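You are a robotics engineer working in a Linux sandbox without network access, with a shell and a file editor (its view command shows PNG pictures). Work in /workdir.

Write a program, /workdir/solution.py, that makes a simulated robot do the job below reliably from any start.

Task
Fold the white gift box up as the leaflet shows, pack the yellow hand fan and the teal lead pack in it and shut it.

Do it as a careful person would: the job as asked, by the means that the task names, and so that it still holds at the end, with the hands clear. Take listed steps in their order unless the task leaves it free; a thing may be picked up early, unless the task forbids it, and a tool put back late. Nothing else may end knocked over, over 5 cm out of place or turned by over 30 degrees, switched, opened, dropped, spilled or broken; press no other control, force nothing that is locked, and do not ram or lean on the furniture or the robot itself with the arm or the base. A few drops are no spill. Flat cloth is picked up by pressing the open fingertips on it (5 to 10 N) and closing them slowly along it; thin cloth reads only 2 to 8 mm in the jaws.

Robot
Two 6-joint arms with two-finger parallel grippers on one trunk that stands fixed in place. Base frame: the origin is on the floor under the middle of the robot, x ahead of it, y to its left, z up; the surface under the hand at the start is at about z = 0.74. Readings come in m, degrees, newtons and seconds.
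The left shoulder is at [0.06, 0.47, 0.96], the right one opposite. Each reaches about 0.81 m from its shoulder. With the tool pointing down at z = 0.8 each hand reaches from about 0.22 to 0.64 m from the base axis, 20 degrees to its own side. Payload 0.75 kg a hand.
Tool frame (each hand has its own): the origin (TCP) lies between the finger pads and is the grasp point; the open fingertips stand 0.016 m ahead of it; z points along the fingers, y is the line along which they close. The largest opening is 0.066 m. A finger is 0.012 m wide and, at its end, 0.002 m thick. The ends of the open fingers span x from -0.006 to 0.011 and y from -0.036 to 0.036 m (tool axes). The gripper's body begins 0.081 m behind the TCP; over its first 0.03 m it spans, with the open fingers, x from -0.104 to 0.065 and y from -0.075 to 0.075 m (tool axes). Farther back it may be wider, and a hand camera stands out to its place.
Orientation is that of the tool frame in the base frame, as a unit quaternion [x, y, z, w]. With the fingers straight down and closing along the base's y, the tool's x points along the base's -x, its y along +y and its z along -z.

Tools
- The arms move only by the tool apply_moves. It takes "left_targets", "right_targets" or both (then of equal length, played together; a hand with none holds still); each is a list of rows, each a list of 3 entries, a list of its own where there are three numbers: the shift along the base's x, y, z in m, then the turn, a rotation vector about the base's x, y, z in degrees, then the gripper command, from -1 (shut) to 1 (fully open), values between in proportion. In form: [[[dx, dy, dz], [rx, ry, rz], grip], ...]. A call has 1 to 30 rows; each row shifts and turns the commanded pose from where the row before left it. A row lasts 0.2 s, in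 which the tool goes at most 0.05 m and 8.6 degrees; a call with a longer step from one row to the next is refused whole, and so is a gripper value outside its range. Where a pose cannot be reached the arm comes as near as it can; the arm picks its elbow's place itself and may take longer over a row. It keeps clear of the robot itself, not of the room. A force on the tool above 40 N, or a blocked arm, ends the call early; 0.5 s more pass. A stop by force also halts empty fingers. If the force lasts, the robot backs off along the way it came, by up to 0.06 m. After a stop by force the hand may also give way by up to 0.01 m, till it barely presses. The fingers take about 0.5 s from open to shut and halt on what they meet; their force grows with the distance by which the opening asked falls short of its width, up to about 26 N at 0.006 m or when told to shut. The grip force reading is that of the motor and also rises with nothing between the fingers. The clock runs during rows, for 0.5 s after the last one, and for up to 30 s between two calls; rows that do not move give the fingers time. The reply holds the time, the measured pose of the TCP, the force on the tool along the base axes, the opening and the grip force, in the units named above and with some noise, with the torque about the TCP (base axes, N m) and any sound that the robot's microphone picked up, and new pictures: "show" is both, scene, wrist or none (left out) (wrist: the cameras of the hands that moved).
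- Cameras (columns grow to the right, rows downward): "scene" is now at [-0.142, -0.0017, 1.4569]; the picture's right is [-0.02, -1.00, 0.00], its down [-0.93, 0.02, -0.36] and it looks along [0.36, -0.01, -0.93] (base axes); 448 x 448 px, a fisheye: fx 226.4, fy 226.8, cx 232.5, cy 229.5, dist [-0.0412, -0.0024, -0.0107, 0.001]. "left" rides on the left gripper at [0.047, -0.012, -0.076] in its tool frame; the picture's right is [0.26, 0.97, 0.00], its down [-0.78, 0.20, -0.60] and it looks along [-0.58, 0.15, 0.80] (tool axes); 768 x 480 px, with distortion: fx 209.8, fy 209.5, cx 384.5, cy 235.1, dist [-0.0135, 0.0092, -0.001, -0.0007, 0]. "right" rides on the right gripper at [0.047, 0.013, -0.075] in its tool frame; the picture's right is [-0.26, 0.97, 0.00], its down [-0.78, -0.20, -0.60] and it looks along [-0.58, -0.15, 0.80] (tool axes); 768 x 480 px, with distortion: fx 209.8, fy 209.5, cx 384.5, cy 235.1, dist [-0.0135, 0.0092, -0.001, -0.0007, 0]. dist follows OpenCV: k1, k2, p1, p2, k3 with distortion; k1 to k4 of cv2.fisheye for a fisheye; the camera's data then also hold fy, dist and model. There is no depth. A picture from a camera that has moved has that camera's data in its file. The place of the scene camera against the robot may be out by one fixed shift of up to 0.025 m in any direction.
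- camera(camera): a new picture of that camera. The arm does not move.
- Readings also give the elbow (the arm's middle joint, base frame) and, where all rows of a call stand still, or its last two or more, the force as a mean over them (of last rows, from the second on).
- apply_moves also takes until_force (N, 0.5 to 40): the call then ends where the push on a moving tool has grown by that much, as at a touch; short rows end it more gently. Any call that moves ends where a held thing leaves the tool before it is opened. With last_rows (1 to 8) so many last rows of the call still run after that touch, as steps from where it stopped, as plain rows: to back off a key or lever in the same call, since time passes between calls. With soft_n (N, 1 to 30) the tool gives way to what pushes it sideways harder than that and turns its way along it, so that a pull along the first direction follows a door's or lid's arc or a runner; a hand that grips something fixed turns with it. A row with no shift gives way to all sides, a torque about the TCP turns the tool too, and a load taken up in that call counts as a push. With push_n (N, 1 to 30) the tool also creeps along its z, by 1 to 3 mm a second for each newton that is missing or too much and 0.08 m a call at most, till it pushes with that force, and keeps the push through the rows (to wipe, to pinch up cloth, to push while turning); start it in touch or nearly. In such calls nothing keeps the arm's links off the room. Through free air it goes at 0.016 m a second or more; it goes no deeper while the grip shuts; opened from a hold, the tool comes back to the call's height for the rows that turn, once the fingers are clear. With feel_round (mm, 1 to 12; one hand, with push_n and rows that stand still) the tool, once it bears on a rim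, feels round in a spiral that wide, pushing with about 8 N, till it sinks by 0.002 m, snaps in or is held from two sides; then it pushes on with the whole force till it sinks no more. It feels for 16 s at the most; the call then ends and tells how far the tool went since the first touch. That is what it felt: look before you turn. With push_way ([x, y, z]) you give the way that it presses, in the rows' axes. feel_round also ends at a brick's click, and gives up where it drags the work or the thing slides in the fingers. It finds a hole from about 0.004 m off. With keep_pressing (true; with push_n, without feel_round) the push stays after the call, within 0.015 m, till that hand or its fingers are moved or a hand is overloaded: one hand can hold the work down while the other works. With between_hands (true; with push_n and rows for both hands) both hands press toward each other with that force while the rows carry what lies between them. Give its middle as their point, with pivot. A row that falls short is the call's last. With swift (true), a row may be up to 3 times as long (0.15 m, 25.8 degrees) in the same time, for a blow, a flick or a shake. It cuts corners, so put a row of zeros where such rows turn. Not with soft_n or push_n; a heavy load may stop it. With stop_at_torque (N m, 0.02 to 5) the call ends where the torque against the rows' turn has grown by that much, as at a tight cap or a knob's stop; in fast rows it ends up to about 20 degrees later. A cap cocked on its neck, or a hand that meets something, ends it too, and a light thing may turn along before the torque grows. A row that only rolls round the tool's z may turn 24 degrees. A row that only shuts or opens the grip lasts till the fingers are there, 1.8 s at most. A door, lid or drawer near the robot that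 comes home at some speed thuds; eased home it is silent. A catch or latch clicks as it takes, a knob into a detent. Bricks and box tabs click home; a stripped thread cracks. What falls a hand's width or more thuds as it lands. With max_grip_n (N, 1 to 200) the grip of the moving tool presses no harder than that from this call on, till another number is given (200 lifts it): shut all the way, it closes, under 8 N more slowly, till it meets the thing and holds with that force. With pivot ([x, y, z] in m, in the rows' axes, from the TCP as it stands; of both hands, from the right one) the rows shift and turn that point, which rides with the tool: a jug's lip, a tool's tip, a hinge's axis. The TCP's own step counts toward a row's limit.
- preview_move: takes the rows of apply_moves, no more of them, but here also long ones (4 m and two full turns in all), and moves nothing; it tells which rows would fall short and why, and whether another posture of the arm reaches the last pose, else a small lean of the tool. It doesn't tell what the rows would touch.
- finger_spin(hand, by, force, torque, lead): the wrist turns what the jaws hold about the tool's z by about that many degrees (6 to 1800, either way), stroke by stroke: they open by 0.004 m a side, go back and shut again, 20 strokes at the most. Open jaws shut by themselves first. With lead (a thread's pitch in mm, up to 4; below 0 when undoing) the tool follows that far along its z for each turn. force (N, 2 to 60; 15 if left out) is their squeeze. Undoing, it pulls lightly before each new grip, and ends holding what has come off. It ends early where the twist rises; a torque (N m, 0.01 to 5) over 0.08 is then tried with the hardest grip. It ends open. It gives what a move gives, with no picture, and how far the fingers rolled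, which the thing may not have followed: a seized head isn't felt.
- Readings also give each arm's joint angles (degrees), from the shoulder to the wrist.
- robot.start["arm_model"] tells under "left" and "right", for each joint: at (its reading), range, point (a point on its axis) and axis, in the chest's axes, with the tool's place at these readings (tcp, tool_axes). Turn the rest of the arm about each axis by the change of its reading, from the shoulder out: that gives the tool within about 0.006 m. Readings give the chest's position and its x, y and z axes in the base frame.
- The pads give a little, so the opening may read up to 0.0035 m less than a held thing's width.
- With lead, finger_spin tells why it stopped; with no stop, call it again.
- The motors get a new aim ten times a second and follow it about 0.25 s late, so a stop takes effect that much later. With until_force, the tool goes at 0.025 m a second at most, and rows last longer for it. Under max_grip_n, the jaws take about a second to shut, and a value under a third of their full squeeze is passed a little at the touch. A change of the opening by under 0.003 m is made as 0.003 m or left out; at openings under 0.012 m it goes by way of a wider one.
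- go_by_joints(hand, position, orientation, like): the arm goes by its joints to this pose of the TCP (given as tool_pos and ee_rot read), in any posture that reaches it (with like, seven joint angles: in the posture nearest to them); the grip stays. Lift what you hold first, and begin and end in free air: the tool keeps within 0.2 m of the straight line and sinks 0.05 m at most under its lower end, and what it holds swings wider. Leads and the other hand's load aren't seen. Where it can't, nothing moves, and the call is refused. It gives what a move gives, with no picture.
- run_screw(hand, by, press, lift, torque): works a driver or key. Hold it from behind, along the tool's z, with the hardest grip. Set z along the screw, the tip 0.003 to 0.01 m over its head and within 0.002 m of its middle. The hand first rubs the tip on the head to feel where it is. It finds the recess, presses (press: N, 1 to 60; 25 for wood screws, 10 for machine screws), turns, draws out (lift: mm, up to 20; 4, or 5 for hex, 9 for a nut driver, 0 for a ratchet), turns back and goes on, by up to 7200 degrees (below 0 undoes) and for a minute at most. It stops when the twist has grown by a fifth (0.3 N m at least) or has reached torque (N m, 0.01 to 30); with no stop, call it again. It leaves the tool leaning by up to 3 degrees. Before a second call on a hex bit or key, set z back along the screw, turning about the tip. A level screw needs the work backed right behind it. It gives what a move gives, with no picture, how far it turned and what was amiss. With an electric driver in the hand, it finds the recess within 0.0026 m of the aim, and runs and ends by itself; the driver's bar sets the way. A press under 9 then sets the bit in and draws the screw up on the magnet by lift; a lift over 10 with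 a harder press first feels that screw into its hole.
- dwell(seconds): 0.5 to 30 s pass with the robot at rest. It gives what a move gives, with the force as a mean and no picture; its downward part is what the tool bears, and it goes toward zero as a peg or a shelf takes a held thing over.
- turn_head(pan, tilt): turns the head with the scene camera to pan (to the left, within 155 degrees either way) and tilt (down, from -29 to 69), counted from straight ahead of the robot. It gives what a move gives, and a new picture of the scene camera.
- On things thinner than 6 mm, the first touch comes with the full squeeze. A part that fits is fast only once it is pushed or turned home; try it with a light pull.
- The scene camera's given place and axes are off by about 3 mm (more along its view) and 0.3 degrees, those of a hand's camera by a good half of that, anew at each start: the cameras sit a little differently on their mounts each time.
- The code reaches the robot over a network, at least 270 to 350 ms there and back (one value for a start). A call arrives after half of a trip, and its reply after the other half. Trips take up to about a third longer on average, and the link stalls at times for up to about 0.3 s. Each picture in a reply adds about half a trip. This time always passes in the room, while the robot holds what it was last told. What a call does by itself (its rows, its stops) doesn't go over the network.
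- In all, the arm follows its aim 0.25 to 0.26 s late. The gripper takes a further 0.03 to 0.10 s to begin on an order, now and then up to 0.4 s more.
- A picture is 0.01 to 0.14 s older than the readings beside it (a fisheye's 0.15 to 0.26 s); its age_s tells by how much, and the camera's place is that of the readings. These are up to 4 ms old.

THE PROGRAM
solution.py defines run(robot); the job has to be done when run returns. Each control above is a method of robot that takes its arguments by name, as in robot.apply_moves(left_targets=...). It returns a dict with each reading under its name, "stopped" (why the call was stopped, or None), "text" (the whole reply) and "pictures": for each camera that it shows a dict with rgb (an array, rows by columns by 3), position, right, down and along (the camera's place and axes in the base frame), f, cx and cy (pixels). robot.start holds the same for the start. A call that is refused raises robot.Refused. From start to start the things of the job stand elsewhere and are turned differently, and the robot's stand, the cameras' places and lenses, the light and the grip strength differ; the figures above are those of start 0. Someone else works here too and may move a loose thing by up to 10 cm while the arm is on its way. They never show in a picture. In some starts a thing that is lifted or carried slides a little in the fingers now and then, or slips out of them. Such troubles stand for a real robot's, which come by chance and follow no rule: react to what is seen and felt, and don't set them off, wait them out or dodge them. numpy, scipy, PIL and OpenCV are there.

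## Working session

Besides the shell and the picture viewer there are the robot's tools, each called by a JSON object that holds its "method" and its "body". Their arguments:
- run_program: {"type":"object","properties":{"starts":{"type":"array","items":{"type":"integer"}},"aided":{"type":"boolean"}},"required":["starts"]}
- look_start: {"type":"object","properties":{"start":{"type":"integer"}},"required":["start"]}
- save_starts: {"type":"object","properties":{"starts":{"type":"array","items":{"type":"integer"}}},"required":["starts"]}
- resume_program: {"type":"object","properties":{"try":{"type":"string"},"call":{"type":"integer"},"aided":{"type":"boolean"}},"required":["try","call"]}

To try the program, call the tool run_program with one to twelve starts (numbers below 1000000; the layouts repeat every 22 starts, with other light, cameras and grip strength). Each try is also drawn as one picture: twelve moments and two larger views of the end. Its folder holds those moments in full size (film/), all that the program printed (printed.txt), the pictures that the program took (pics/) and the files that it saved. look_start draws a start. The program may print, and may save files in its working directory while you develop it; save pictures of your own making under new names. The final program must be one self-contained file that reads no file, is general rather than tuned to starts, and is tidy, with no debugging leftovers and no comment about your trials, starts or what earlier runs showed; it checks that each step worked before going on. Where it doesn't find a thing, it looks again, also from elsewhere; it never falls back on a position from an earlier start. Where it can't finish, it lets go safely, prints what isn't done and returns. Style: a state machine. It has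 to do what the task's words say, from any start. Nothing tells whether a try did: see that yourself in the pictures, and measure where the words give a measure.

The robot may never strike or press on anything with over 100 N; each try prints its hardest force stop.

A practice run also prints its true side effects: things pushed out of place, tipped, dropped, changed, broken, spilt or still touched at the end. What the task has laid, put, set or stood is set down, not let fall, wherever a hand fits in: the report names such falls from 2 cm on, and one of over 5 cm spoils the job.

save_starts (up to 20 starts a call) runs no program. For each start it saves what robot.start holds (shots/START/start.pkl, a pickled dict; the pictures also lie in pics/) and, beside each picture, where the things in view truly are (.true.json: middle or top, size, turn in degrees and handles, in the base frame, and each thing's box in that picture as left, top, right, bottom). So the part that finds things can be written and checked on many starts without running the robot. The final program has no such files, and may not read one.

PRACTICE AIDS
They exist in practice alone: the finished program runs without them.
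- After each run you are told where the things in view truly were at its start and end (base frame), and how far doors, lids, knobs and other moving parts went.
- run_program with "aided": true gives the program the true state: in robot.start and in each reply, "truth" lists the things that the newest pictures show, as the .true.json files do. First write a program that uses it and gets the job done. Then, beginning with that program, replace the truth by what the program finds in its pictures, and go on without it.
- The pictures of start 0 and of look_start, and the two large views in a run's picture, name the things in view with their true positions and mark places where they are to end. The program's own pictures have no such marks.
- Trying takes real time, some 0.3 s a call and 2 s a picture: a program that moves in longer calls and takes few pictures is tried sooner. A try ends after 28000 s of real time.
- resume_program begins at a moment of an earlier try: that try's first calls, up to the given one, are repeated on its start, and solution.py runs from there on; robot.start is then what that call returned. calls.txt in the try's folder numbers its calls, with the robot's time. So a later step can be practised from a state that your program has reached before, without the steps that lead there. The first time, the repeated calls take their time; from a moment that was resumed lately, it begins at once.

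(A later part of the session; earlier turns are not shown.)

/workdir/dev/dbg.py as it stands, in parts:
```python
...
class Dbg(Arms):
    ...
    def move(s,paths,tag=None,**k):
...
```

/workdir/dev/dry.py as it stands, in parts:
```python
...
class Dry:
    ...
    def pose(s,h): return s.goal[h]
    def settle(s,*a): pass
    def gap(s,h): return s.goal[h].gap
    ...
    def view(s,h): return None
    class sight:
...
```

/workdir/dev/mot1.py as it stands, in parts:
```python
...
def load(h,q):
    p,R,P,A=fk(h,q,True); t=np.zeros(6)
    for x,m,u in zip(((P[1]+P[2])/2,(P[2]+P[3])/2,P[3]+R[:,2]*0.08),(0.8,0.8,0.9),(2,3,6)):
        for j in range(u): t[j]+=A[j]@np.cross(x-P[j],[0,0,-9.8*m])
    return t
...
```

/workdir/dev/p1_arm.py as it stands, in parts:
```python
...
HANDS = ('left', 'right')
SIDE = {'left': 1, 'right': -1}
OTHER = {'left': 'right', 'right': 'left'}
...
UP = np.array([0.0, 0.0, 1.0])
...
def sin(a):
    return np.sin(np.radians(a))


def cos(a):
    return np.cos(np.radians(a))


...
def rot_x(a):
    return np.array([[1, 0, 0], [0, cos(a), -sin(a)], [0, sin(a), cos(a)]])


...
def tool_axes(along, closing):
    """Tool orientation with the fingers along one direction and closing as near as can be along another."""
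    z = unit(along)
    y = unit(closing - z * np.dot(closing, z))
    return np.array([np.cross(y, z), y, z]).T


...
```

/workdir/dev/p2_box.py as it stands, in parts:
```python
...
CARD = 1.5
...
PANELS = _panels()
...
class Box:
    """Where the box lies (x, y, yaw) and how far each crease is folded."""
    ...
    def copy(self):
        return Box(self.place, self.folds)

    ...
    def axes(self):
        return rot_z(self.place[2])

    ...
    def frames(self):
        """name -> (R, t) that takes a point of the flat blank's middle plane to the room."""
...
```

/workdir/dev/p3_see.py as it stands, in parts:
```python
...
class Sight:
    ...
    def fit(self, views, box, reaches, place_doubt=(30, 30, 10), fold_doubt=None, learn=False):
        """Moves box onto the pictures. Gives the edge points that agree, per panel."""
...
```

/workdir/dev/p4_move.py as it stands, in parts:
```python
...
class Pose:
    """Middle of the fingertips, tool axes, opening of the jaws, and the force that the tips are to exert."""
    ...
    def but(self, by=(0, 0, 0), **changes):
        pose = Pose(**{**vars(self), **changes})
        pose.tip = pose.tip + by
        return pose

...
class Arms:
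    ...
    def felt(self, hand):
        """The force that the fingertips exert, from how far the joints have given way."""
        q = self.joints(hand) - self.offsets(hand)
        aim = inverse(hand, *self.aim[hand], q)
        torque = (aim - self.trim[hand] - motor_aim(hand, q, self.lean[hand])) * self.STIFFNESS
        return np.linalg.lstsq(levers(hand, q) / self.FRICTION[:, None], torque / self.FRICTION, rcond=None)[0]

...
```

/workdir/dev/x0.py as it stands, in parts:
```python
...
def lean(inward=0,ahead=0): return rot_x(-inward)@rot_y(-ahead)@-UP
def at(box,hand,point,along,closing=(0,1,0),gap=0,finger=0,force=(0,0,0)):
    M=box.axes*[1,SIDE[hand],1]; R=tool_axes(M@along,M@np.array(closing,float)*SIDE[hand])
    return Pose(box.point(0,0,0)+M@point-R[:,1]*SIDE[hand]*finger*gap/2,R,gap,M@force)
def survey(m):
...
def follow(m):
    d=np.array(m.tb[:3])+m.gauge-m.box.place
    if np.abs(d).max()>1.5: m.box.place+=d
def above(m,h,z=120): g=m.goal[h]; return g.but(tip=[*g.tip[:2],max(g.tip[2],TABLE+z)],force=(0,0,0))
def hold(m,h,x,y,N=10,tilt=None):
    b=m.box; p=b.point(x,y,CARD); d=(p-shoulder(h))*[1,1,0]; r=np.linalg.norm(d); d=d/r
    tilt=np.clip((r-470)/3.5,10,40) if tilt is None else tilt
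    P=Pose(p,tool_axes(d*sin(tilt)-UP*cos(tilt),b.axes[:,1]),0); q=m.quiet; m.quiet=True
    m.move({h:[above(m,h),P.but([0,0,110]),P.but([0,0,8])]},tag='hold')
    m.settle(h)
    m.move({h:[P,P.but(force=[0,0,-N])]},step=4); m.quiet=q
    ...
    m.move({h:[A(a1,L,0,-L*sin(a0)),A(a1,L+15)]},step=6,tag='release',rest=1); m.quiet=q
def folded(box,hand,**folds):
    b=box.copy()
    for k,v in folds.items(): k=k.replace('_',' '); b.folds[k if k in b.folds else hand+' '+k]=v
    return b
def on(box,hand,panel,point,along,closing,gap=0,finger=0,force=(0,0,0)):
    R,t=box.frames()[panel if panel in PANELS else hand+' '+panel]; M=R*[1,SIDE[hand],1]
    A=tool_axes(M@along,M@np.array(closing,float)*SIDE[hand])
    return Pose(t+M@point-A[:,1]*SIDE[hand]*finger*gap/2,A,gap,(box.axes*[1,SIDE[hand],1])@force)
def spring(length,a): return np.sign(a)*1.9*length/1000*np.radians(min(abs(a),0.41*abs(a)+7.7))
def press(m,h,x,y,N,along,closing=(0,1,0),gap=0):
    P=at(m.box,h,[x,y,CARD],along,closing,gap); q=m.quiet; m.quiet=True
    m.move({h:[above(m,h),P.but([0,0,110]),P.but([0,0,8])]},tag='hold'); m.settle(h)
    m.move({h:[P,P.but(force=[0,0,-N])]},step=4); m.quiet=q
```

```bash
cd /workdir && python3 - <<'E'
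s=open('dev/x0.py').read()
a=s.index("def hold(m")
s=s[:a]+'''def folded(box,hand,**folds):
    b=box.copy()
    for k,v in folds.items(): k=k.replace('_',' '); b.folds[k if k in b.folds else hand+' '+k]=v
    return b
def on(box,hand,panel,point,along,closing,gap=0,finger=0,force=(0,0,0)):
    R,t=box.frames()[panel if panel in PANELS else hand+' '+panel]; M=R*[1,SIDE[hand],1]
    A=tool_axes(M@along,M@np.array(closing,float)*SIDE[hand])
    return Pose(t+M@point-A[:,1]*SIDE[hand]*finger*gap/2,A,gap,(box.axes*[1,SIDE[hand],1])@force)
def spring(length,a): return np.sign(a)*1.9*length/1000*np.radians(min(abs(a),0.41*abs(a)+7.7))
def press(m,h,x,y,N,along,closing=(0,1,0),gap=0):
    P=at(m.box,h,[x,y,CARD+1.5],along,closing,gap); q=m.quiet; m.quiet=True
    m.move({h:[above(m,h),P.but([0,0,110]),P.but([0,0,8])]},tag='hold'); m.settle(h)
    m.move({h:[P,P.but(force=[0,0,-N])]},step=4); m.quiet=q
def unpress(m,h,by=(0,0,110),**k):
    g=m.pose(h).but(gap=m.goal[h].gap); m.move({h:[g,g.but([0,0,15]),g.but(m.box.axes@(np.array(by)*[1,SIDE[h],1]))]},tag='leave',**k)
def scoop(m,h,hinge,out,L,angle,N,tilt=6,closing=None,side=0,leave=True):
    b=m.box; o=np.array(out,float); H=np.array([*hinge,0.]); c=o if closing is None else np.array(closing,float)
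    def A(d,z,f=0): return at(b,h,H+o*d+UP*z,rot_x(-side)@(-o*sin(tilt)-UP*cos(tilt)),c,66,np.sign(c@o),-f*o)
    P=A(L+3.5,0); q=m.quiet; m.quiet=True
    m.move({h:[above(m,h),P.but([0,0,110]),P.but([0,0,8])]},tag='app'); m.settle(h)
    m.move({h:[P,P.but(force=[0,0,-5])]},step=4,tag='land')
    H=H+UP*(m.pose(h).tip[2]-P.tip[2]); m.quiet=q
    P=A(L,0,N); path=[P.but(force=P.force-UP*f) for f in(5,3,1)]+[A(np.sqrt(L*L-z*z),z,N) for z in(0,2,4,7,11,16,22,30)]
    m.move({h:path},step=9,tag='rise',rest=1,show='wrist')
    m.move({h:A(L*cos(angle)-(L*sin(angle)-30)*sin(tilt),30,N*.6)},step=8,tag='plough',rest=1)
    if leave: m.move({h:[A(L*.5,40),A(L*.5,75),A(L*.8,95)]},step=15,tag='release',rest=1)
'''
open('dev/x0.py','w').write(s)
E
cat > dev/x4.py <<'E'
def look(m,hands,doubt={},place=(30,30,10),reaches=(25,15,8,4,3)):
    V=[m.view(h) for h in hands]; n=m.sight.fit(V,m.box,reaches,place,doubt)
    print('seen',m.box.place-m.gauge,'true',m.tb,sum(n.values()),{k:round(m.box.folds[k]) for k in doubt})
def zfold(m,h='right',x1=None,x2=375):
    b=m.box; o=OTHER[h]
    press(m,o,30,10,16,lean(28,8))
    scoop(m,h,(190,110),(0,1,0),65.5,85,N=2.6); follow(m)
    def G(a,lid,gap=0,w=45,out=0,psi=15,C=0,load=.75,B=None):
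        d=np.array([-sin(psi),-cos(psi),0]); N=load*(spring(232,a)-spring(220,lid-a))/0.075
        B=folded(B or b,h,back=a,lid=lid-a,wing=w); m.shape=B
        return on(B,h,'wing',np.array([180,134,0])-d*out,d,(0,0,-1),gap,0,N*np.array([-sin(a),0,cos(a)])-C*np.array([cos(a),0,sin(a)]))
    m.move({h:[G(0,0,24,out=75),G(0,0,24)]},step=15,tag='in',show='wrist')
    m.move({h:[G(0,0,0)]},tag='pinch',rest=2)
    unpress(m,o,(0,60,120))
    T=np.array([x1 or b.place[0]+25,0,0])
    m.move({h:[G(0,0,B=Box(b.place+(T-b.place)*t)) for t in np.linspace(0,1,5)],o:at(Box(T),o,[30,140,130],lean(20,0),(.6,1,0),66)},step=10,turn=3,tag='carry',rest=1,show='wrist')
    b.place[:]=T; b.folds[h+' wing']=45; look(m,HANDS)
    press(m,o,-15,0,16,lean(20,12))
    for a,l,C in((20,15,0),(45,28,1),(70,35,3),(95,37,6),(108,38,9)): m.move({h:G(a,l,C=C)},step=8,turn=4,tag='z%d'%a,rest=1)
    unpress(m,o,(-20,40,110)); m.move({o:m.goal[o].but([-10,SIDE[o]*210,40],gap=66)},show='wrist')
    for a,l,C in((130,45,7),(148,50,4),(163,50,2)): m.move({h:G(a,l,C=C)},step=8,turn=4,tag='z%d'%a,rest=1)
    m.move({h:[G(140,43,C=3,load=.5),G(115,36,C=3,load=.25),G(88,28,load=0)]},step=10,tag='back',rest=1)
    b.place[:]=x2,0,0
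    m.move({h:G(88,28,load=0)},step=10,tag='carry',rest=1)
    m.move({h:[G(88,28,40,load=0),G(88,28,40,load=0,out=80)]},step=15,tag='release',rest=3,show='both')
    b.folds.update(back=88,lid=-59); look(m,HANDS,{'back':5,'lid':8,h+' wing':10,'left back ear':20,'right back ear':20})
def side(m,h='left'):
    b=m.box; press(m,OTHER[h],0,15,15,lean(26,0))
    scoop(m,h,(0,198),(0,1,0),73.5,85,N=3.5); follow(m)
    def G(o,i,gap=0,r=50,tool=None,finger=0,off=0,force=(0,0,0),t=None):
        t=(o+i)/2 if t is None else t; p=np.array([0,118.2+75.1*cos(o)+4.7*cos(t)+r*cos(i)+off*sin(i),.75+75.1*sin(o)+4.7*sin(t)+r*sin(i)-off*cos(i)]); a=i if tool is None else tool
        m.shape=folded(b,h,outer=o,top=t-o,inner=i-t)
        return at(b,h,p,[0,-cos(a),-sin(a)],[0,sin(a),-cos(a)],gap,finger,force)
    m.move({h:[G(0,42,36,r=110),G(0,42,36)]},step=15,tag='in',show='wrist')
    m.move({h:G(0,42)},tag='pinch',rest=3)
    if m.gap(h)<.4 and hasattr(m,'log'): return
    for o,i in((20,55),(50,75),(90,100)): m.move({h:G(o,i)},step=10,turn=4,tag='lift%d'%o,rest=1)
    m.move({h:[G(65,92),G(42,82)]},step=10,turn=4,tag='ease',rest=1)
    m.move({h:[G(42,82,30),G(42,82,30,r=95),G(42,82,66,r=95,tool=45,finger=-1,off=40),G(42,82,66,r=48,tool=45,finger=-1,off=30)]},step=15,tag='regrip',rest=2,show='both')
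    for o,i,t,g in((62,122,48,66),(78,160,55,66),(85,185,62,64),(88,205,72,58),(89,228,84,44),(90,250,89,25),(90,263,90,13),(90,270,90,7)):
        m.move({h:G(o,i,g,r=48 if i<200 else 44,tool=t,finger=-1,off=1)},step=8,turn=4,tag='roll%d'%i,rest=2,show='both')
    m.move({h:m.goal[h].but(gap=4)},tag='squeeze',rest=3,show='both')
    m.move({h:[m.goal[h].but(gap=50),m.goal[h].but([0,0,80],gap=50)]},step=10,tag='release',rest=8,show='both')
def body(m):
    b=survey(m)
    {341:zfold,259:zfold,287:side}[m.tb[0]](m)
E
python3 dev/dry.py 287,-13,-6 x0.py,x4.py side;python3 dev/dry.py 341,78,-24 x0.py,x4.py zfold;python3 dev/dry.py 259,34,-14 x0.py,x4.py zfold;  ./mk p1_arm.py p2_box.py p3_see.py p4_move.py dbg.py x0.py x4.py
```

```text
time 60.79999999999999
seen [366.   0.   0.] true [341.0, 78.0, -24.0] 0 {}
seen [375.   0.   0.] true [341.0, 78.0, -24.0] 0 {'back': 88, 'lid': -59, 'right wing': 45, 'left back ear': 0, 'right back ear': 0}
time 64.20000000000002
seen [284.   0.   0.] true [259.0, 34.0, -14.0] 0 {}
12 hold {'lcam/plate': 6.9}
13 hold {'lcam/plate': 5.1}
19 leave {'lcam/plate': 5.1}
seen [375.   0.   0.] true [259.0, 34.0, -14.0] 0 {'back': 88, 'lid': -59, 'right wing': 45, 'left back ear': 0, 'right back ear': 0}
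time 65.8
```

{"method": "run_program", "body": {"starts": [18,5,6], "aided": true}}

```text
start 18: the program ran to its end; ended at 41 s after 16 calls; force stops 1, the hardest at 40 N; side effects: gift box is still touched; picture: runs/019_start18/film.png
truly, at the start (base frame, m): white gift box middle [0.287, -0.013, 0.741], turned -96.0 degrees; yellow hand fan middle [0.45, 0.432, 0.774], turned -149.0 degrees; white gift box inside top [0.291, -0.013, 0.742], turned -96.0 degrees; teal lead pack middle [0.424, -0.341, 0.751], turned 107.0 degrees; white gift box left back ear middle [0.392, 0.116, 0.741], turned to 0.0 degrees (shut 90.0, open 0.0); white gift box left wall top middle [0.31, 0.182, 0.741], turned to 0.0 degrees (shut 90.0, open 0.0); white gift box left inner wall middle [0.314, 0.221, 0.741], turned to 0.0 degrees (shut 90.0, open 0.0); white gift box left outer wall middle [0.305, 0.142, 0.741], turned to -0.0 degrees (shut 90.0, open 0.0); white gift box left lid wing middle [0.483, 0.104, 0.741], turned to 0.0 degrees (shut 90.0, open 0.0); white gift box left front ear middle [0.215, 0.136, 0.741], turned to -0.0 degrees (shut 90.0, open 0.0); white gift box right back ear middle [0.36, -0.162, 0.741], turned to 0.0 degrees (shut 90.0, open 0.0); white gift box right outer wall middle [0.27, -0.168, 0.741], turned to -0.0 degrees (shut 90.0, open 0.0); white gift box back wall middle [0.378, -0.023, 0.741], turned to -0.0 degrees (shut 90.0, open 0.0); white gift box right wall top middle [0.265, -0.207, 0.741], turned to 0.0 degrees (shut 90.0, open 0.0); white gift box right inner wall middle [0.261, -0.246, 0.741], turned to 0.0 degrees (shut 90.0, open 0.0); white gift box right lid wing middle [0.452, -0.171, 0.741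], turned to 0.0 degrees (shut 90.0, open 0.0)
truly, at the end (base frame, m): white gift box middle [0.288, -0.02, 0.741], turned -97.0 degrees; yellow hand fan middle [0.45, 0.432, 0.774], turned -149.0 degrees; white gift box inside top [0.291, -0.02, 0.742], turned -97.0 degrees; teal lead pack middle [0.424, -0.341, 0.751], turned 107.0 degrees; white gift box left inner wall middle [0.314, 0.214, 0.741], turned to -0.3 degrees (shut 90.0, open 0.0); white gift box left wall top middle [0.31, 0.175, 0.741], turned to -0.2 degrees (shut 90.0, open 0.0); white gift box back wall middle [0.378, -0.03, 0.741], turned to 0.2 degrees (shut 90.0, open 0.0); white gift box front wall middle [0.197, -0.009, 0.741], turned to 0.4 degrees (shut 90.0, open 0.0); white gift box left outer wall middle [0.305, 0.135, 0.741], turned to 0.4 degrees (shut 90.0, open 0.0); white gift box left back ear middle [0.392, 0.109, 0.741], turned to 0.3 degrees (shut 90.0, open 0.0); white gift box right outer wall middle [0.27, -0.175, 0.741], turned to 0.2 degrees (shut 90.0, open 0.0); white gift box left front ear middle [0.215, 0.129, 0.741], turned to 0.3 degrees (shut 90.0, open 0.0); white gift box right back ear middle [0.36, -0.169, 0.741], turned to 0.6 degrees (shut 90.0, open 0.0); white gift box right front ear middle [0.183, -0.148, 0.741], turned to 0.6 degrees (shut 90.0, open 0.0); white gift box right wall top middle [0.265, -0.214, 0.741], turned to 0.1 degrees (shut 90.0, open 0.0); white gift box lid middle [0.467, -0.04, 0.741], turned to -0.2 degrees (shut 90.0, open 0.0)
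truly, parts that move: white gift box left back ear turns from 90 (shut) to 0 (open) degrees: 0 at the start, 0 to 0.3 on the way, 0.3 at the end; white gift box left wall top turns from 90 (shut) to 0 (open) degrees: 0 at the start, -0.2 to 9.1 on the way, -0.2 at the end; white gift box left inner wall turns from 90 (shut) to 0 (open) degrees: 0 at the start, -0.3 to 13.5 on the way, -0.3 at the end; white gift box left outer wall turns from 90 (shut) to 0 (open) degrees: -0 at the start, -0.1 to 0.4 on the way, 0.4 at the end; white gift box left lid wing turns from 90 (shut) to 0 (open) degrees: 0 at the start, 0 to 0.1 on the way, 0.1 at the end; white gift box left front ear turns from 90 (shut) to 0 (open) degrees: -0 at the start, -0 to 0.3 on the way, 0.3 at the end; white gift box right back ear turns from 90 (shut) to 0 (open) degrees: 0 at the start, 0 to 0.6 on the way, 0.6 at the end; white gift box right outer wall turns from 90 (shut) to 0 (open) degrees: -0 at the start, -0 to 0.2 on the way, 0.2 at the end
    T 4  (287, -13, -6.0, 0) 
box [290.  -16.5  -6.4] 1600
#12 rise l t 31.5 p [ -3.3 232.4  31.8] e [-3.3  0.1 -0.7] felt [  1.9  -5.1 -17.2] F [-2 17  0] w66.2
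    T 12 rise (287, -13, -6.0, 0) li=14 lt=9
  !! stopped in row 4 (left hand): the force on the tool passed its limit at 40 N (the readings are from after the stop); the commanded pose is now the measured one []
#13 plough l t 33.2 p [ -2.1 227.8  29.6] e [0. 0. 0.] felt [ 0.6 -0.5 -8.2] F [-2  1 -1] w65.9
    T 13 plough (288, -20, -7.0, 0) 
#14 release l t 35.6 p [  4.  216.9 103.4] e [ 4.  -7.1  6. ] felt [ 0.3  0.3 -2.7] F [ 6 -4 -2] w65.9
#15 in l t 38.6 p [  4.3 229.4  42.8] e [ 4.3 -5.4  6.9] felt [-1.3  2.3 -0.1] F [-5  3  4] w36.2
#16 pinch l t 40.6 p [  4.8 228.8  42.1] e [ 4.8 -6.1  6.2] felt [-1.3  2.7  0.7] F [-5  3  3] w0.0
real 32.120577573776245

start 5: the program ran to its end; ended at 89 s after 35 calls; force stops 0; side effects: none; picture: runs/019_start5/film.png
truly, at the start (base frame, m): white gift box middle [0.341, 0.078, 0.741], turned -114.0 degrees; yellow hand fan middle [0.553, 0.484, 0.774], turned 107.0 degrees; white gift box inside top [0.344, 0.076, 0.742], turned -114.0 degrees; teal lead pack middle [0.51, -0.275, 0.751], turned -106.0 degrees; white gift box right back ear middle [0.366, -0.086, 0.741], turned to 0.0 degrees (shut 90.0, open 0.0); white gift box right outer wall middle [0.278, -0.065, 0.741], turned to -0.0 degrees (shut 90.0, open 0.0); white gift box right wall top middle [0.262, -0.101, 0.741], turned to 0.0 degrees (shut 90.0, open 0.0); white gift box right inner wall middle [0.246, -0.137, 0.741], turned to 0.0 degrees (shut 90.0, open 0.0); white gift box right lid wing middle [0.45, -0.122, 0.741], turned to 0.0 degrees (shut 90.0, open 0.0); white gift box back wall middle [0.424, 0.041, 0.741], turned to -0.0 degrees (shut 90.0, open 0.0); white gift box right front ear middle [0.203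, -0.014, 0.741], turned to -0.0 degrees (shut 90.0, open 0.0); white gift box lid middle [0.506, 0.005, 0.741], turned to -0.0 degrees (shut 90.0, open 0.0); white gift box front wall middle [0.258, 0.114, 0.741], turned to -0.0 degrees (shut 90.0, open 0.0); white gift box tuck flap middle [0.586, -0.03, 0.741], turned to -0.0 degrees (shut 90.0, open 0.0); white gift box left back ear middle [0.479, 0.17, 0.741], turned to 0.0 degrees (shut 90.0, open 0.0); white gift box left lid wing middle [0.562, 0.131, 0.741], turned to 0.0 degrees (shut 90.0, open 0.0)
truly, at the end (base frame, m): white gift box middle [0.34, 0.08, 0.741], turned -113.0 degrees; yellow hand fan middle [0.553, 0.484, 0.774], turned 107.0 degrees; white gift box inside top [0.344, 0.078, 0.742], turned -113.0 degrees; teal lead pack middle [0.51, -0.275, 0.751], turned -106.0 degrees; white gift box left front ear middle [0.314, 0.243, 0.741], turned to 0.0 degrees (shut 90.0, open 0.0); white gift box left outer wall middle [0.402, 0.223, 0.741], turned to 0.0 degrees (shut 90.0, open 0.0); white gift box left wall top middle [0.418, 0.259, 0.741], turned to -0.0 degrees (shut 90.0, open 0.0); white gift box right lid wing middle [0.451, -0.119, 0.745], turned to 7.9 degrees (shut 90.0, open 0.0); white gift box left inner wall middle [0.434, 0.295, 0.741], turned to -0.0 degrees (shut 90.0, open 0.0); white gift box right back ear middle [0.367, -0.084, 0.741], turned to 0.1 degrees (shut 90.0, open 0.0); white gift box front wall middle [0.257, 0.116, 0.741], turned to 0.1 degrees (shut 90.0, open 0.0); white gift box left back ear middle [0.478, 0.172, 0.741], turned to 0.1 degrees (shut 90.0, open 0.0); white gift box lid middle [0.506, 0.008, 0.741], turned to 0.0 degrees (shut 90.0, open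 0.0); white gift box tuck flap middle [0.586, -0.027, 0.741], turned to 0.0 degrees (shut 90.0, open 0.0); white gift box right wall top middle [0.262, -0.1, 0.741], turned to -0.1 degrees (shut 90.0, open 0.0); white gift box right inner wall middle [0.247, -0.136, 0.741], turned to -0.0 degrees (shut 90.0, open 0.0)
truly, parts that move: white gift box right back ear turns from 90 (shut) to 0 (open) degrees: 0 at the start, 0 to 0.1 on the way, 0.1 at the end; white gift box right outer wall turns from 90 (shut) to 0 (open) degrees: -0 at the start, -0 to 0.1 on the way, 0.1 at the end; white gift box right wall top turns from 90 (shut) to 0 (open) degrees: 0 at the start, -0.1 to 0 on the way, -0.1 at the end; white gift box right inner wall turns from 90 (shut) to 0 (open) degrees: 0 at the start, 0 to 0 on the way, -0 at the end; white gift box right lid wing turns from 90 (shut) to 0 (open) degrees: 0 at the start, 0 to 28.5 on the way, 7.9 at the end; white gift box back wall turns from 90 (shut) to 0 (open) degrees: -0 at the start, -0 to -0 on the way, -0 at the end; white gift box right front ear turns from 90 (shut) to 0 (open) degrees: -0 at the start, -0 to -0 on the way, 0 at the end; white gift box lid turns from 90 (shut) to 0 (open) degrees: -0 at the start, -0 to -0 on the way, 0 at the end
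rise (341, 79, -24.0, 0) rw=28
#13 plough r t 36.7 p [184.4 -75.3  31.6] e [-5.6  3.9 -0.8] felt [-0.8 -1.9  9.1] F [ -6 -15   1] w66.0
    T 13 plough (341, 79, -23.0, 0) rw=10
#14 release r t 39.4 p [ 190.4 -127.3   98.6] e [0.4 2.3 1.2] felt [-0.3 -0.7 -0.8] F [ 7 13 -1] w66.0
#15 in r t 42.5 p [ 180.2 -129.6   15.5] e [ 0.2 -2.7 -2.2] felt [-0.   0.5  0.3] F [-4 -7  4] w24.3
    T 15 in (341, 79, -23.0, 0) rw=6
#16 pinch r t 44.3 p [ 179.9 -128.3   15.3] e [-0.1 -1.4 -2.4] felt [-0.2 -0.4  1.2] F [-4 -7  4] w0.0
    T 16 pinch (341, 79, -23.0, 0) rw=8
#17 leave l t 47.2 p [ 29.5  68.4 120.8] e [-0.9 -2.1 -1. ] felt [-0.6  0.4 -0.8] F [ 2 -1 -5] w0.0
#18 carry r t 51.4 p [ 269.9 -106.4   14.8] e [-1.2 -0.3 -2.9] felt [-0.1 -0.5  0.9] F [-14 -12   3] w0.0
#18 carry l t 51.4 p [ 24.2  77.9 129.3] e [-1.7  0.5 -0.7] felt [-1.5  0.3 -0.9] F [ 0  1 -4] w66.0
seen [368.2   8.5  -2.8] true (341, 79, -23.0, 0) 22 {}
#21 z20 r t 59.0 p [ 169.5 -122.1   61.1] e [0.2 4.9 5. ] felt [-1.  -0.8  1.3] F [13  6 -4] w0.0
    T 21 z20 (340, 79, -23.0, 0) rw=8
#22 z45 r t 61.3 p [ 133.4 -115.6   95.4] e [-10.6  11.3   2.5] felt [-1.1 -0.9  1.3] F [10  4 -3] w0.0
    T 22 z45 (340, 80, -23.0, 0) rw=8
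#23 z70 r t 63.6 p [  87.9 -111.6  107.1] e [-23.7  15.4  -7.6] felt [-1.9 -2.2  4. ] F [ 9  4 -3] w0.0
#24 z95 r t 65.7 p [  49.3 -118.   102.8] e [-28.6   9.  -17.2] felt [-1.8 -2.3  3.9] F [ 8  4 -3] w0.0
#25 z108 r t 67.4 p [  37.8 -127.1   94.1] e [-22.6  -0.2 -23.1] felt [-0.2 -0.2  1.9] F [ 7  4 -4] w0.0
#26 leave l t 70.1 p [-35.9  38.7 112.3] e [ 0.1 -2.9 -0. ] felt [-1.6  2.6  4.7] F [ 7 -8 -2] w0.0
#27 leave l t 72.8 p [-56.1 250.2 151.1] e [-0.2 -0.7 -1.2] felt [-2.9  2.9  8.3] F [ 7 -5 -1] w66.0
#28 z130 r t 75.0 p [  19.9 -133.2   85.7] e [ -9.8  -6.3 -20.9] felt [-2.7 -3.5  5.8] F [ 6  3 -4] w0.0
#29 z148 r t 76.9 p [  -0.9 -135.2   71.3] e [-10.9  -8.3 -19.6] felt [-2.6 -3.6  5. ] F [1 1 3] w0.0
#30 z163 r t 78.8 p [  -9.  -136.4   54.6] e [-10.9  -9.4 -18.5] felt [-2.1 -2.9  3.6] F [2 2 3] w0.0
#31 back r t 82.5 p [  92.3 -128.1  112.4] e [-1.4 -1.2 -2.5] felt [-1.8 -1.9  1.7] F [-7 -4  2] w0.0
#32 carry r t 83.8 p [  92.  -128.1  113. ] e [-1.7 -1.2 -1.9] felt [-2.1 -2.1  2.7] F [-10  -4   2] w0.0
#33 release r t 86.9 p [  87.  -181.4  172.3] e [ 0.7  0.2 -0.5] felt [-0.2 -0.2  0.4] F [ 8  4 -2] w39.9
seen [372.7 -14.   -4. ] true (340, 80, -23.0, 0) 12 {'back': 87, 'lid': -68, 'right wing': 31, 'left back ear': 0, 'right back ear': 0}
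real 72.99033546447754

start 6: the program ran to its end; ended at 87 s after 35 calls; force stops 0; side effects: none; picture: runs/019_start6/film.png
truly, at the start (base frame, m): white gift box middle [0.259, 0.034, 0.741], turned -104.0 degrees; yellow hand fan middle [0.428, 0.422, 0.774], turned 74.0 degrees; white gift box inside top [0.263, 0.033, 0.742], turned -104.0 degrees; teal lead pack middle [0.42, -0.283, 0.751], turned 80.0 degrees; white gift box left back ear middle [0.379, 0.149, 0.741], turned to 0.0 degrees (shut 90.0, open 0.0); white gift box right back ear middle [0.313, -0.123, 0.741], turned to 0.0 degrees (shut 90.0, open 0.0); white gift box back wall middle [0.348, 0.012, 0.741], turned to -0.0 degrees (shut 90.0, open 0.0); white gift box right lid wing middle [0.402, -0.143, 0.741], turned to 0.0 degrees (shut 90.0, open 0.0); white gift box left lid wing middle [0.468, 0.126, 0.741], turned to 0.0 degrees (shut 90.0, open 0.0); white gift box left wall top middle [0.305, 0.224, 0.741], turned to 0.0 degrees (shut 90.0, open 0.0); white gift box lid middle [0.435, -0.009, 0.741], turned to -0.0 degrees (shut 90.0, open 0.0); white gift box left inner wall middle [0.315, 0.262, 0.741], turned to 0.0 degrees (shut 90.0, open 0.0); white gift box left outer wall middle [0.296, 0.186, 0.741], turned to -0.0 degrees (shut 90.0, open 0.0); white gift box right outer wall middle [0.222, -0.118, 0.741], turned to -0.0 degrees (shut 90.0, open 0.0); white gift box right wall top middle [0.213, -0.156, 0.741], turned to 0.0 degrees (shut 90.0, open 0.0); white gift box tuck flap middle [0.519, -0.029, 0.741], turned to -0.0 degrees (shut 90.0, open 0.0)
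truly, at the end (base frame, m): white gift box middle [0.259, 0.035, 0.741], turned -103.0 degrees; yellow hand fan middle [0.428, 0.422, 0.774], turned 74.0 degrees; white gift box inside top [0.263, 0.034, 0.742], turned -103.0 degrees; teal lead pack middle [0.446, -0.285, 0.752], turned 84.0 degrees; white gift box right lid wing middle [0.403, -0.141, 0.744], turned to 6.2 degrees (shut 90.0, open 0.0); white gift box left inner wall middle [0.313, 0.264, 0.741], turned to -0.0 degrees (shut 90.0, open 0.0); white gift box left front ear middle [0.204, 0.191, 0.741], turned to 0.0 degrees (shut 90.0, open 0.0); white gift box left wall top middle [0.304, 0.226, 0.741], turned to -0.0 degrees (shut 90.0, open 0.0); white gift box left outer wall middle [0.295, 0.187, 0.741], turned to 0.0 degrees (shut 90.0, open 0.0); white gift box right back ear middle [0.314, -0.122, 0.741], turned to 0.0 degrees (shut 90.0, open 0.0); white gift box tuck flap middle [0.52, -0.027, 0.741], turned to 0.1 degrees (shut 90.0, open 0.0); white gift box lid middle [0.435, -0.007, 0.741], turned to -0.0 degrees (shut 90.0, open 0.0); white gift box left back ear middle [0.378, 0.15, 0.741], turned to 0.0 degrees (shut 90.0, open 0.0); white gift box back wall middle [0.348, 0.014, 0.741], turned to 0.0 degrees (shut 90.0, open 0.0); white gift box front wall middle [0.171, 0.056, 0.741], turned to 0.1 degrees (shut 90.0, open 0.0); white gift box right outer wall middle [0.223, -0.117, 0.741], turned to 0.1 degrees (shut 90.0, open 0.0)
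truly, parts that move: white gift box left back ear turns from 90 (shut) to 0 (open) degrees: 0 at the start, 0 to 0 on the way, 0 at the end; white gift box right back ear turns from 90 (shut) to 0 (open) degrees: 0 at the start, 0 to 0 on the way, 0 at the end; white gift box back wall turns from 90 (shut) to 0 (open) degrees: -0 at the start, -0 to -0 on the way, 0 at the end; white gift box right lid wing turns from 90 (shut) to 0 (open) degrees: 0 at the start, 0 to 24.1 on the way, 6.2 at the end; white gift box left lid wing turns from 90 (shut) to 0 (open) degrees: 0 at the start, 0 to 0 on the way, 0 at the end; white gift box left wall top turns from 90 (shut) to 0 (open) degrees: 0 at the start, 0 to 0 on the way, -0 at the end; white gift box lid turns from 90 (shut) to 0 (open) degrees: -0 at the start, -0 to -0 on the way, -0 at the end; white gift box left inner wall turns from 90 (shut) to 0 (open) degrees: 0 at the start, 0 to 0 on the way, -0 at the end
.8
seen [257.8  34.4 -13.7] true (259, 35, -13.0, 0) 208 {}
  !! None ["left hand out of reach, approached as far as the arm can: row 10 (row 10: the arm would meet the robot's body; short by 0.014 m and 0.0 degrees)"]
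  !! None ["left hand out of reach, approached as far as the arm can: row 2 (row 2: the arm would meet the robot's body; short by 0.004 m and 0.0 degrees)"]
#21 z20 r t 58.2 p [ 168.1 -124.4   56.7] e [-1.3  2.6  0.6] felt [-0.2 -0.1 -0.4] F [ 7  5 -4] w0.0
#22 z45 r t 60.5 p [ 130.8 -119.6   92.5] e [-13.2   7.3  -0.4] felt [-0.6 -1.2  2.6] F [ 5  6 -5] w0.0
#23 z70 r t 62.6 p [  88.6 -119.   110.4] e [-23.    7.9  -4.2] felt [ 0.8  2.3 -0.8] F [ 5  6 -4] w0.0
#24 z95 r t 64.7 p [  56.4 -128.6  105.1] e [-21.5  -1.6 -14.9] felt [ 1.7  5.6 -4.9] F [ 4  7 -5] w0.0
#25 z108 r t 66.4 p [  44.1 -136.6   96.1] e [-16.3  -9.6 -21.1] felt [ -5.1 -15.4  17.4] F [ 3  7 -5] w0.0
#26 leave l t 68.5 p [-33.3  34.2 132.2] e [ 1.2 -3.6  3.3] felt [  4.4  -5.5 -18.4] F [ 4 -5 -3] w0.0
#27 leave l t 71.0 p [-91.4 234.3 170.9] e [ 2.  -5.3  2. ] felt [-0.1  1.  -2.6] F [ 6 -3 -2] w66.0
  !! None ['right hand out of reach, approached as far as the arm can: row 2 (row 2: joint 4 at its end (1 is at the shoulder); short by 0.008 m and 2.0 degrees)']
#28 z130 r t 72.4 p [  38.3 -139.9   93.2] e [0. 0. 0.] felt [ 0.1  0.7 -1.2] F [0 0 3] w0.0
  !! None ['right hand out of reach, approached as far as the arm can: row 1 (row 1: joint 4 at its end (1 is at the shoulder); short by 0.011 m and 3.0 degrees)']
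#29 z148 r t 73.6 p [  38.1 -140.1   92.8] e [0. 0. 0.] felt [-0.   0.4 -0.9] F [1 1 3] w0.0
  !! None ['right hand out of reach, approached as far as the arm can: row 1 (row 1: joint 4 at its end (1 is at the shoulder); short by 0.009 m and 2.0 degrees)']
#30 z163 r t 74.7 p [  37.4 -140.5   91.5] e [0. 0. 0.] felt [-0.1  0.3 -0.7] F [2 2 5] w0.0
  !! None ['right hand out of reach, approached as far as the arm can: row 1 (row 1: joint 4 at its end (1 is at the shoulder); short by 0.009 m and 2.0 degrees)']
#31 back r t 76.0 p [  34.9 -140.3   90.3] e [0. 0. 0.] felt [-0.5 -1.3  1.1] F [0 0 2] w0.0
#32 carry r t 81.4 p [  92.2 -128.6  113.1] e [-1.4 -1.6 -1.8] felt [-1.7 -1.5  1.5] F [-8 -3  2] w0.0
#33 release r t 85.6 p [  87.  -181.1  171.9] e [ 0.7  0.5 -0.9] felt [-2.4 -1.9  1.9] F [ 8  4 -2] w40.0
seen [388.4  13.2  -4.6] true (259, 35, -13.0, 0) 28 {'back': 85, 'lid': -72, 'right wing': 45, 'left back ear': 22, 'right back ear': -8}
real 67.98267459869385
```

```bash
cd /workdir && grep -n "T 1[0-9] " runs/016_start18/printed.txt; python3 - <<'E'
import pickle,numpy as np
s=pickle.load(open('shots/2/start.pkl','rb'))
for h in('left','right'):
    print(h,[ (j['range']) for j in s['arm_model'][h]['joints']] if 'joints' in s['arm_model'][h] else s['arm_model'][h])
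L=pickle.load(open('runs/019_start6/log.pkl','rb'))
for l in L[14:30]: print(l['n'],l['tag'],np.round(l['r']['right_joint angles']))
L=pickle.load(open('runs/016_start2/log.pkl','rb'))
for l in L[18:32]: print(l['n'],l['tag'],np.round(l['r']['right_joint angles']))
E
cat > dev/x5.py <<'E'
def lift(m,h,hinge,out,L,a1,N,tilt,fast,name):
    b=m.box; o=np.array(out,float); H=np.array([*hinge,0.]); c=o
    def A(a,r,f=0): return at(b,h,H+o*r*cos(a)+UP*r*sin(a),-o*sin(tilt)-UP*cos(tilt),c,66,1,f*(-o*cos(a)-UP*sin(a)))
    P=A(0,L+3.5)
    m.move({h:[above(m,h),P.but([0,0,110]),P.but([0,0,8])]},tag='app'); m.settle(h)
    m.move({h:[P,P.but(force=[0,0,-5])]},step=4,tag='land')
    H=H+UP*(m.pose(h).tip[2]-P.tip[2])
    P=A(0,L,N); path=[P.but(force=P.force-UP*f) for f in(5,2.5)]+[A(a,L,N) for a in([0,3]+list(np.arange(3+fast,a1,fast))+[a1])]
    m.move({h:path},step=30,tag='rise',show='wrist')
    g=lambda:' '.join('%.0f'%m.tf.get(h+' '+n,-99) for n in name); s=g(); e=(m.pose(h).tip-m.goal[h].tip)@b.axes*[1,SIDE[h],1]; f=m.felt(h)@b.axes
    m.move({h:[A(a1,L),A(a1,L+25)]},step=8,tag='release',rest=1,show='wrist')
    print(h,name[-1],'end',s,'rest',g(),'e',e,'felt',f,m.tb)
def body(m):
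    b=survey(m); m.quiet=m.mute=True
    N,tilt,fast={312:(3.5,5,3.5),287:(3.5,5,12),296:(3.5,-3,12),286:(5,12,12)}[m.tb[0]]; print(N,tilt,fast)
    for h in HANDS:
        o=OTHER[h]; m.move({h:above(m,h).but([0,SIDE[h]*100,30])}); press(m,o,30,10,16,lean(26,0))
        lift(m,h,(0,198),(0,1,0),73.5,70,N,tilt,fast,['outer','top','inner']); follow(m)
        lift(m,h,(190,110),(0,1,0),65.5,70,N*.85,tilt,fast,['wing']); follow(m)
        unpress(m,o,(0,150,130))
E
./mk p1_arm.py p2_box.py p3_see.py p4_move.py dbg.py x0.py x5.py
```

```text
3:    T 12 rise25 (287, -14, -6.0, 0) li=12 lt=9
4:    T 13 release (287, -14, -6.0, 0) 
5:    T 17 rise85 (287, -14, -6.0, 0) li=87
6:    T 18 release (287, -14, -6.0, 0) li=44
left {'at': [26.02, 11.66, 0.0, 88.54, 0.02, 80.39, 25.98], 'range': [[-175.0, 175.0], [-104.0, 70.0], [0.0, 0.0], [2.0, 178.0], [-175.0, 175.0], [-105.0, 126.0], [-175.0, 175.0]], 'point': [[0.06, 0.47, -0.048], [0.06, 0.47, 0.0], [0.06, 0.47, 0.0], [0.1669, 0.4178, 0.2818], [0.3438, 0.3315, 0.2464], [0.4322, 0.2883, 0.2287], [0.4312, 0.2888, 0.124]], 'axis': [[0.0, 0.0, -1.0], [0.4386, 0.8987, 0.0], [0.0, 0.0, 0.0], [0.4386, 0.8987, 0.0], [-0.8845, 0.4317, 0.177], [0.4386, 0.8987, -0.0004], [0.0094, -0.0041, 0.9999]], 'slides': [False, False, False, False, False, False, False], 'tcp': [0.4304, 0.2891, 0.029], 'tool_axes': [[-1.0, -0.0002, 0.0086], [-0.0002, 1.0, 0.0041], [-0.0086, 0.0041, -1.0]]}
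right {'at': [54.59, 30.01, 0.0, 54.81, 0.04, 96.15, 54.42], 'range': [[-175.0, 175.0], [-104.0, 70.0], [0.0, 0.0], [2.0, 178.0], [-175.0, 175.0], [-105.0, 126.0], [-175.0, 175.0]], 'point': [[0.06, -0.47, -0.0481], [0.06, -0.47, 0.0], [0.06, -0.47, 0.0], [0.1768, -0.3057, 0.23], [0.2922, -0.1434, 0.2481], [0.35, -0.0622, 0.2571], [0.3489, -0.0636, 0.1524]], 'axis': [[0.0, 0.0, 1.0], [-0.815, 0.5795, 0.0], [0.0, 0.0, 0.0], [-0.815, 0.5795, 0.0], [0.5771, 0.8117, 0.0903], [-0.815, 0.5794, 0.0007], [-0.0104, -0.0134, -0.9999]], 'slides': [False, False, False, False, False, False, False], 'tcp': [0.348, -0.0649, 0.0574], 'tool_axes': [[-1.0, -0.0022, 0.0096], [-0.0023, 0.9999, -0.0134], [-0.0096, -0.0134, -0.9999]]}
15 in [ 25.  40.   0. 105.  76.  46. -28.]
16 pinch [ 25.  40.   0. 105.  77.  46. -28.]
17 leave [ 25.  40.   0. 105.  77.  46. -29.]
18 carry [ 23.  53.   0.  77.  57.  63. -17.]
19 hold [ 23.  53.   0.  77.  57.  63. -17.]
20 hold [ 23.  53.   0.  77.  57.  63. -17.]
21 z20 [ 30.  29.   0. 115.  84.  34. -39.]
22 z45 [ 39.  18.   0. 124.  96.  22. -54.]
23 z70 [ 48.  12.   0. 130. 115.  14. -72.]
24 z95 [ 55.   9.   0. 135. 144.   8. -98.]
25 z108 [  58.    9.    0.  136.  169.    7. -120.]
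26 leave [  58.    9.    0.  137.  169.    7. -120.]
27 leave [  58.    9.    0.  137.  169.    7. -120.]
28 z130 [  59.    9.    0.  138.  176.    8. -126.]
29 z148 [  59.    9.    0.  138.  176.    8. -127.]
30 z163 [  59.    9.    0.  138.  176.    8. -127.]
19 in [25. 62.  0. 55. 49. 71. -2.]
20 pinch [25. 62.  0. 55. 49. 70. -2.]
21 z20 [ 27.  46.   0.  76.  52.  54. -16.]
22 z45 [ 30.  33.   0.  94.  57.  40. -28.]
23 z70 [ 34.  23.   0. 106.  62.  32. -37.]
24 z95 [ 38.  18.   0. 115.  66.  28. -42.]
25 z108 [ 40.  17.   0. 119.  70.  24. -46.]
26 leave [ 40.  17.   0. 119.  71.  24. -47.]
27 z130 [ 45.  15.   0. 128. 108.  16. -85.]
28 z148 [  48.   15.    0.  133.  145.   18. -121.]
29 z163 [  49.   17.    0.  135.  153.   21. -128.]
30 back [ 33.  24.   0. 105.  60.  36. -28.]
31 flat [ 20.  50.   0.  92.  90.  82. -78.]
32 release [ 13.  30.   0. 106.  78.  68. -66.]
```

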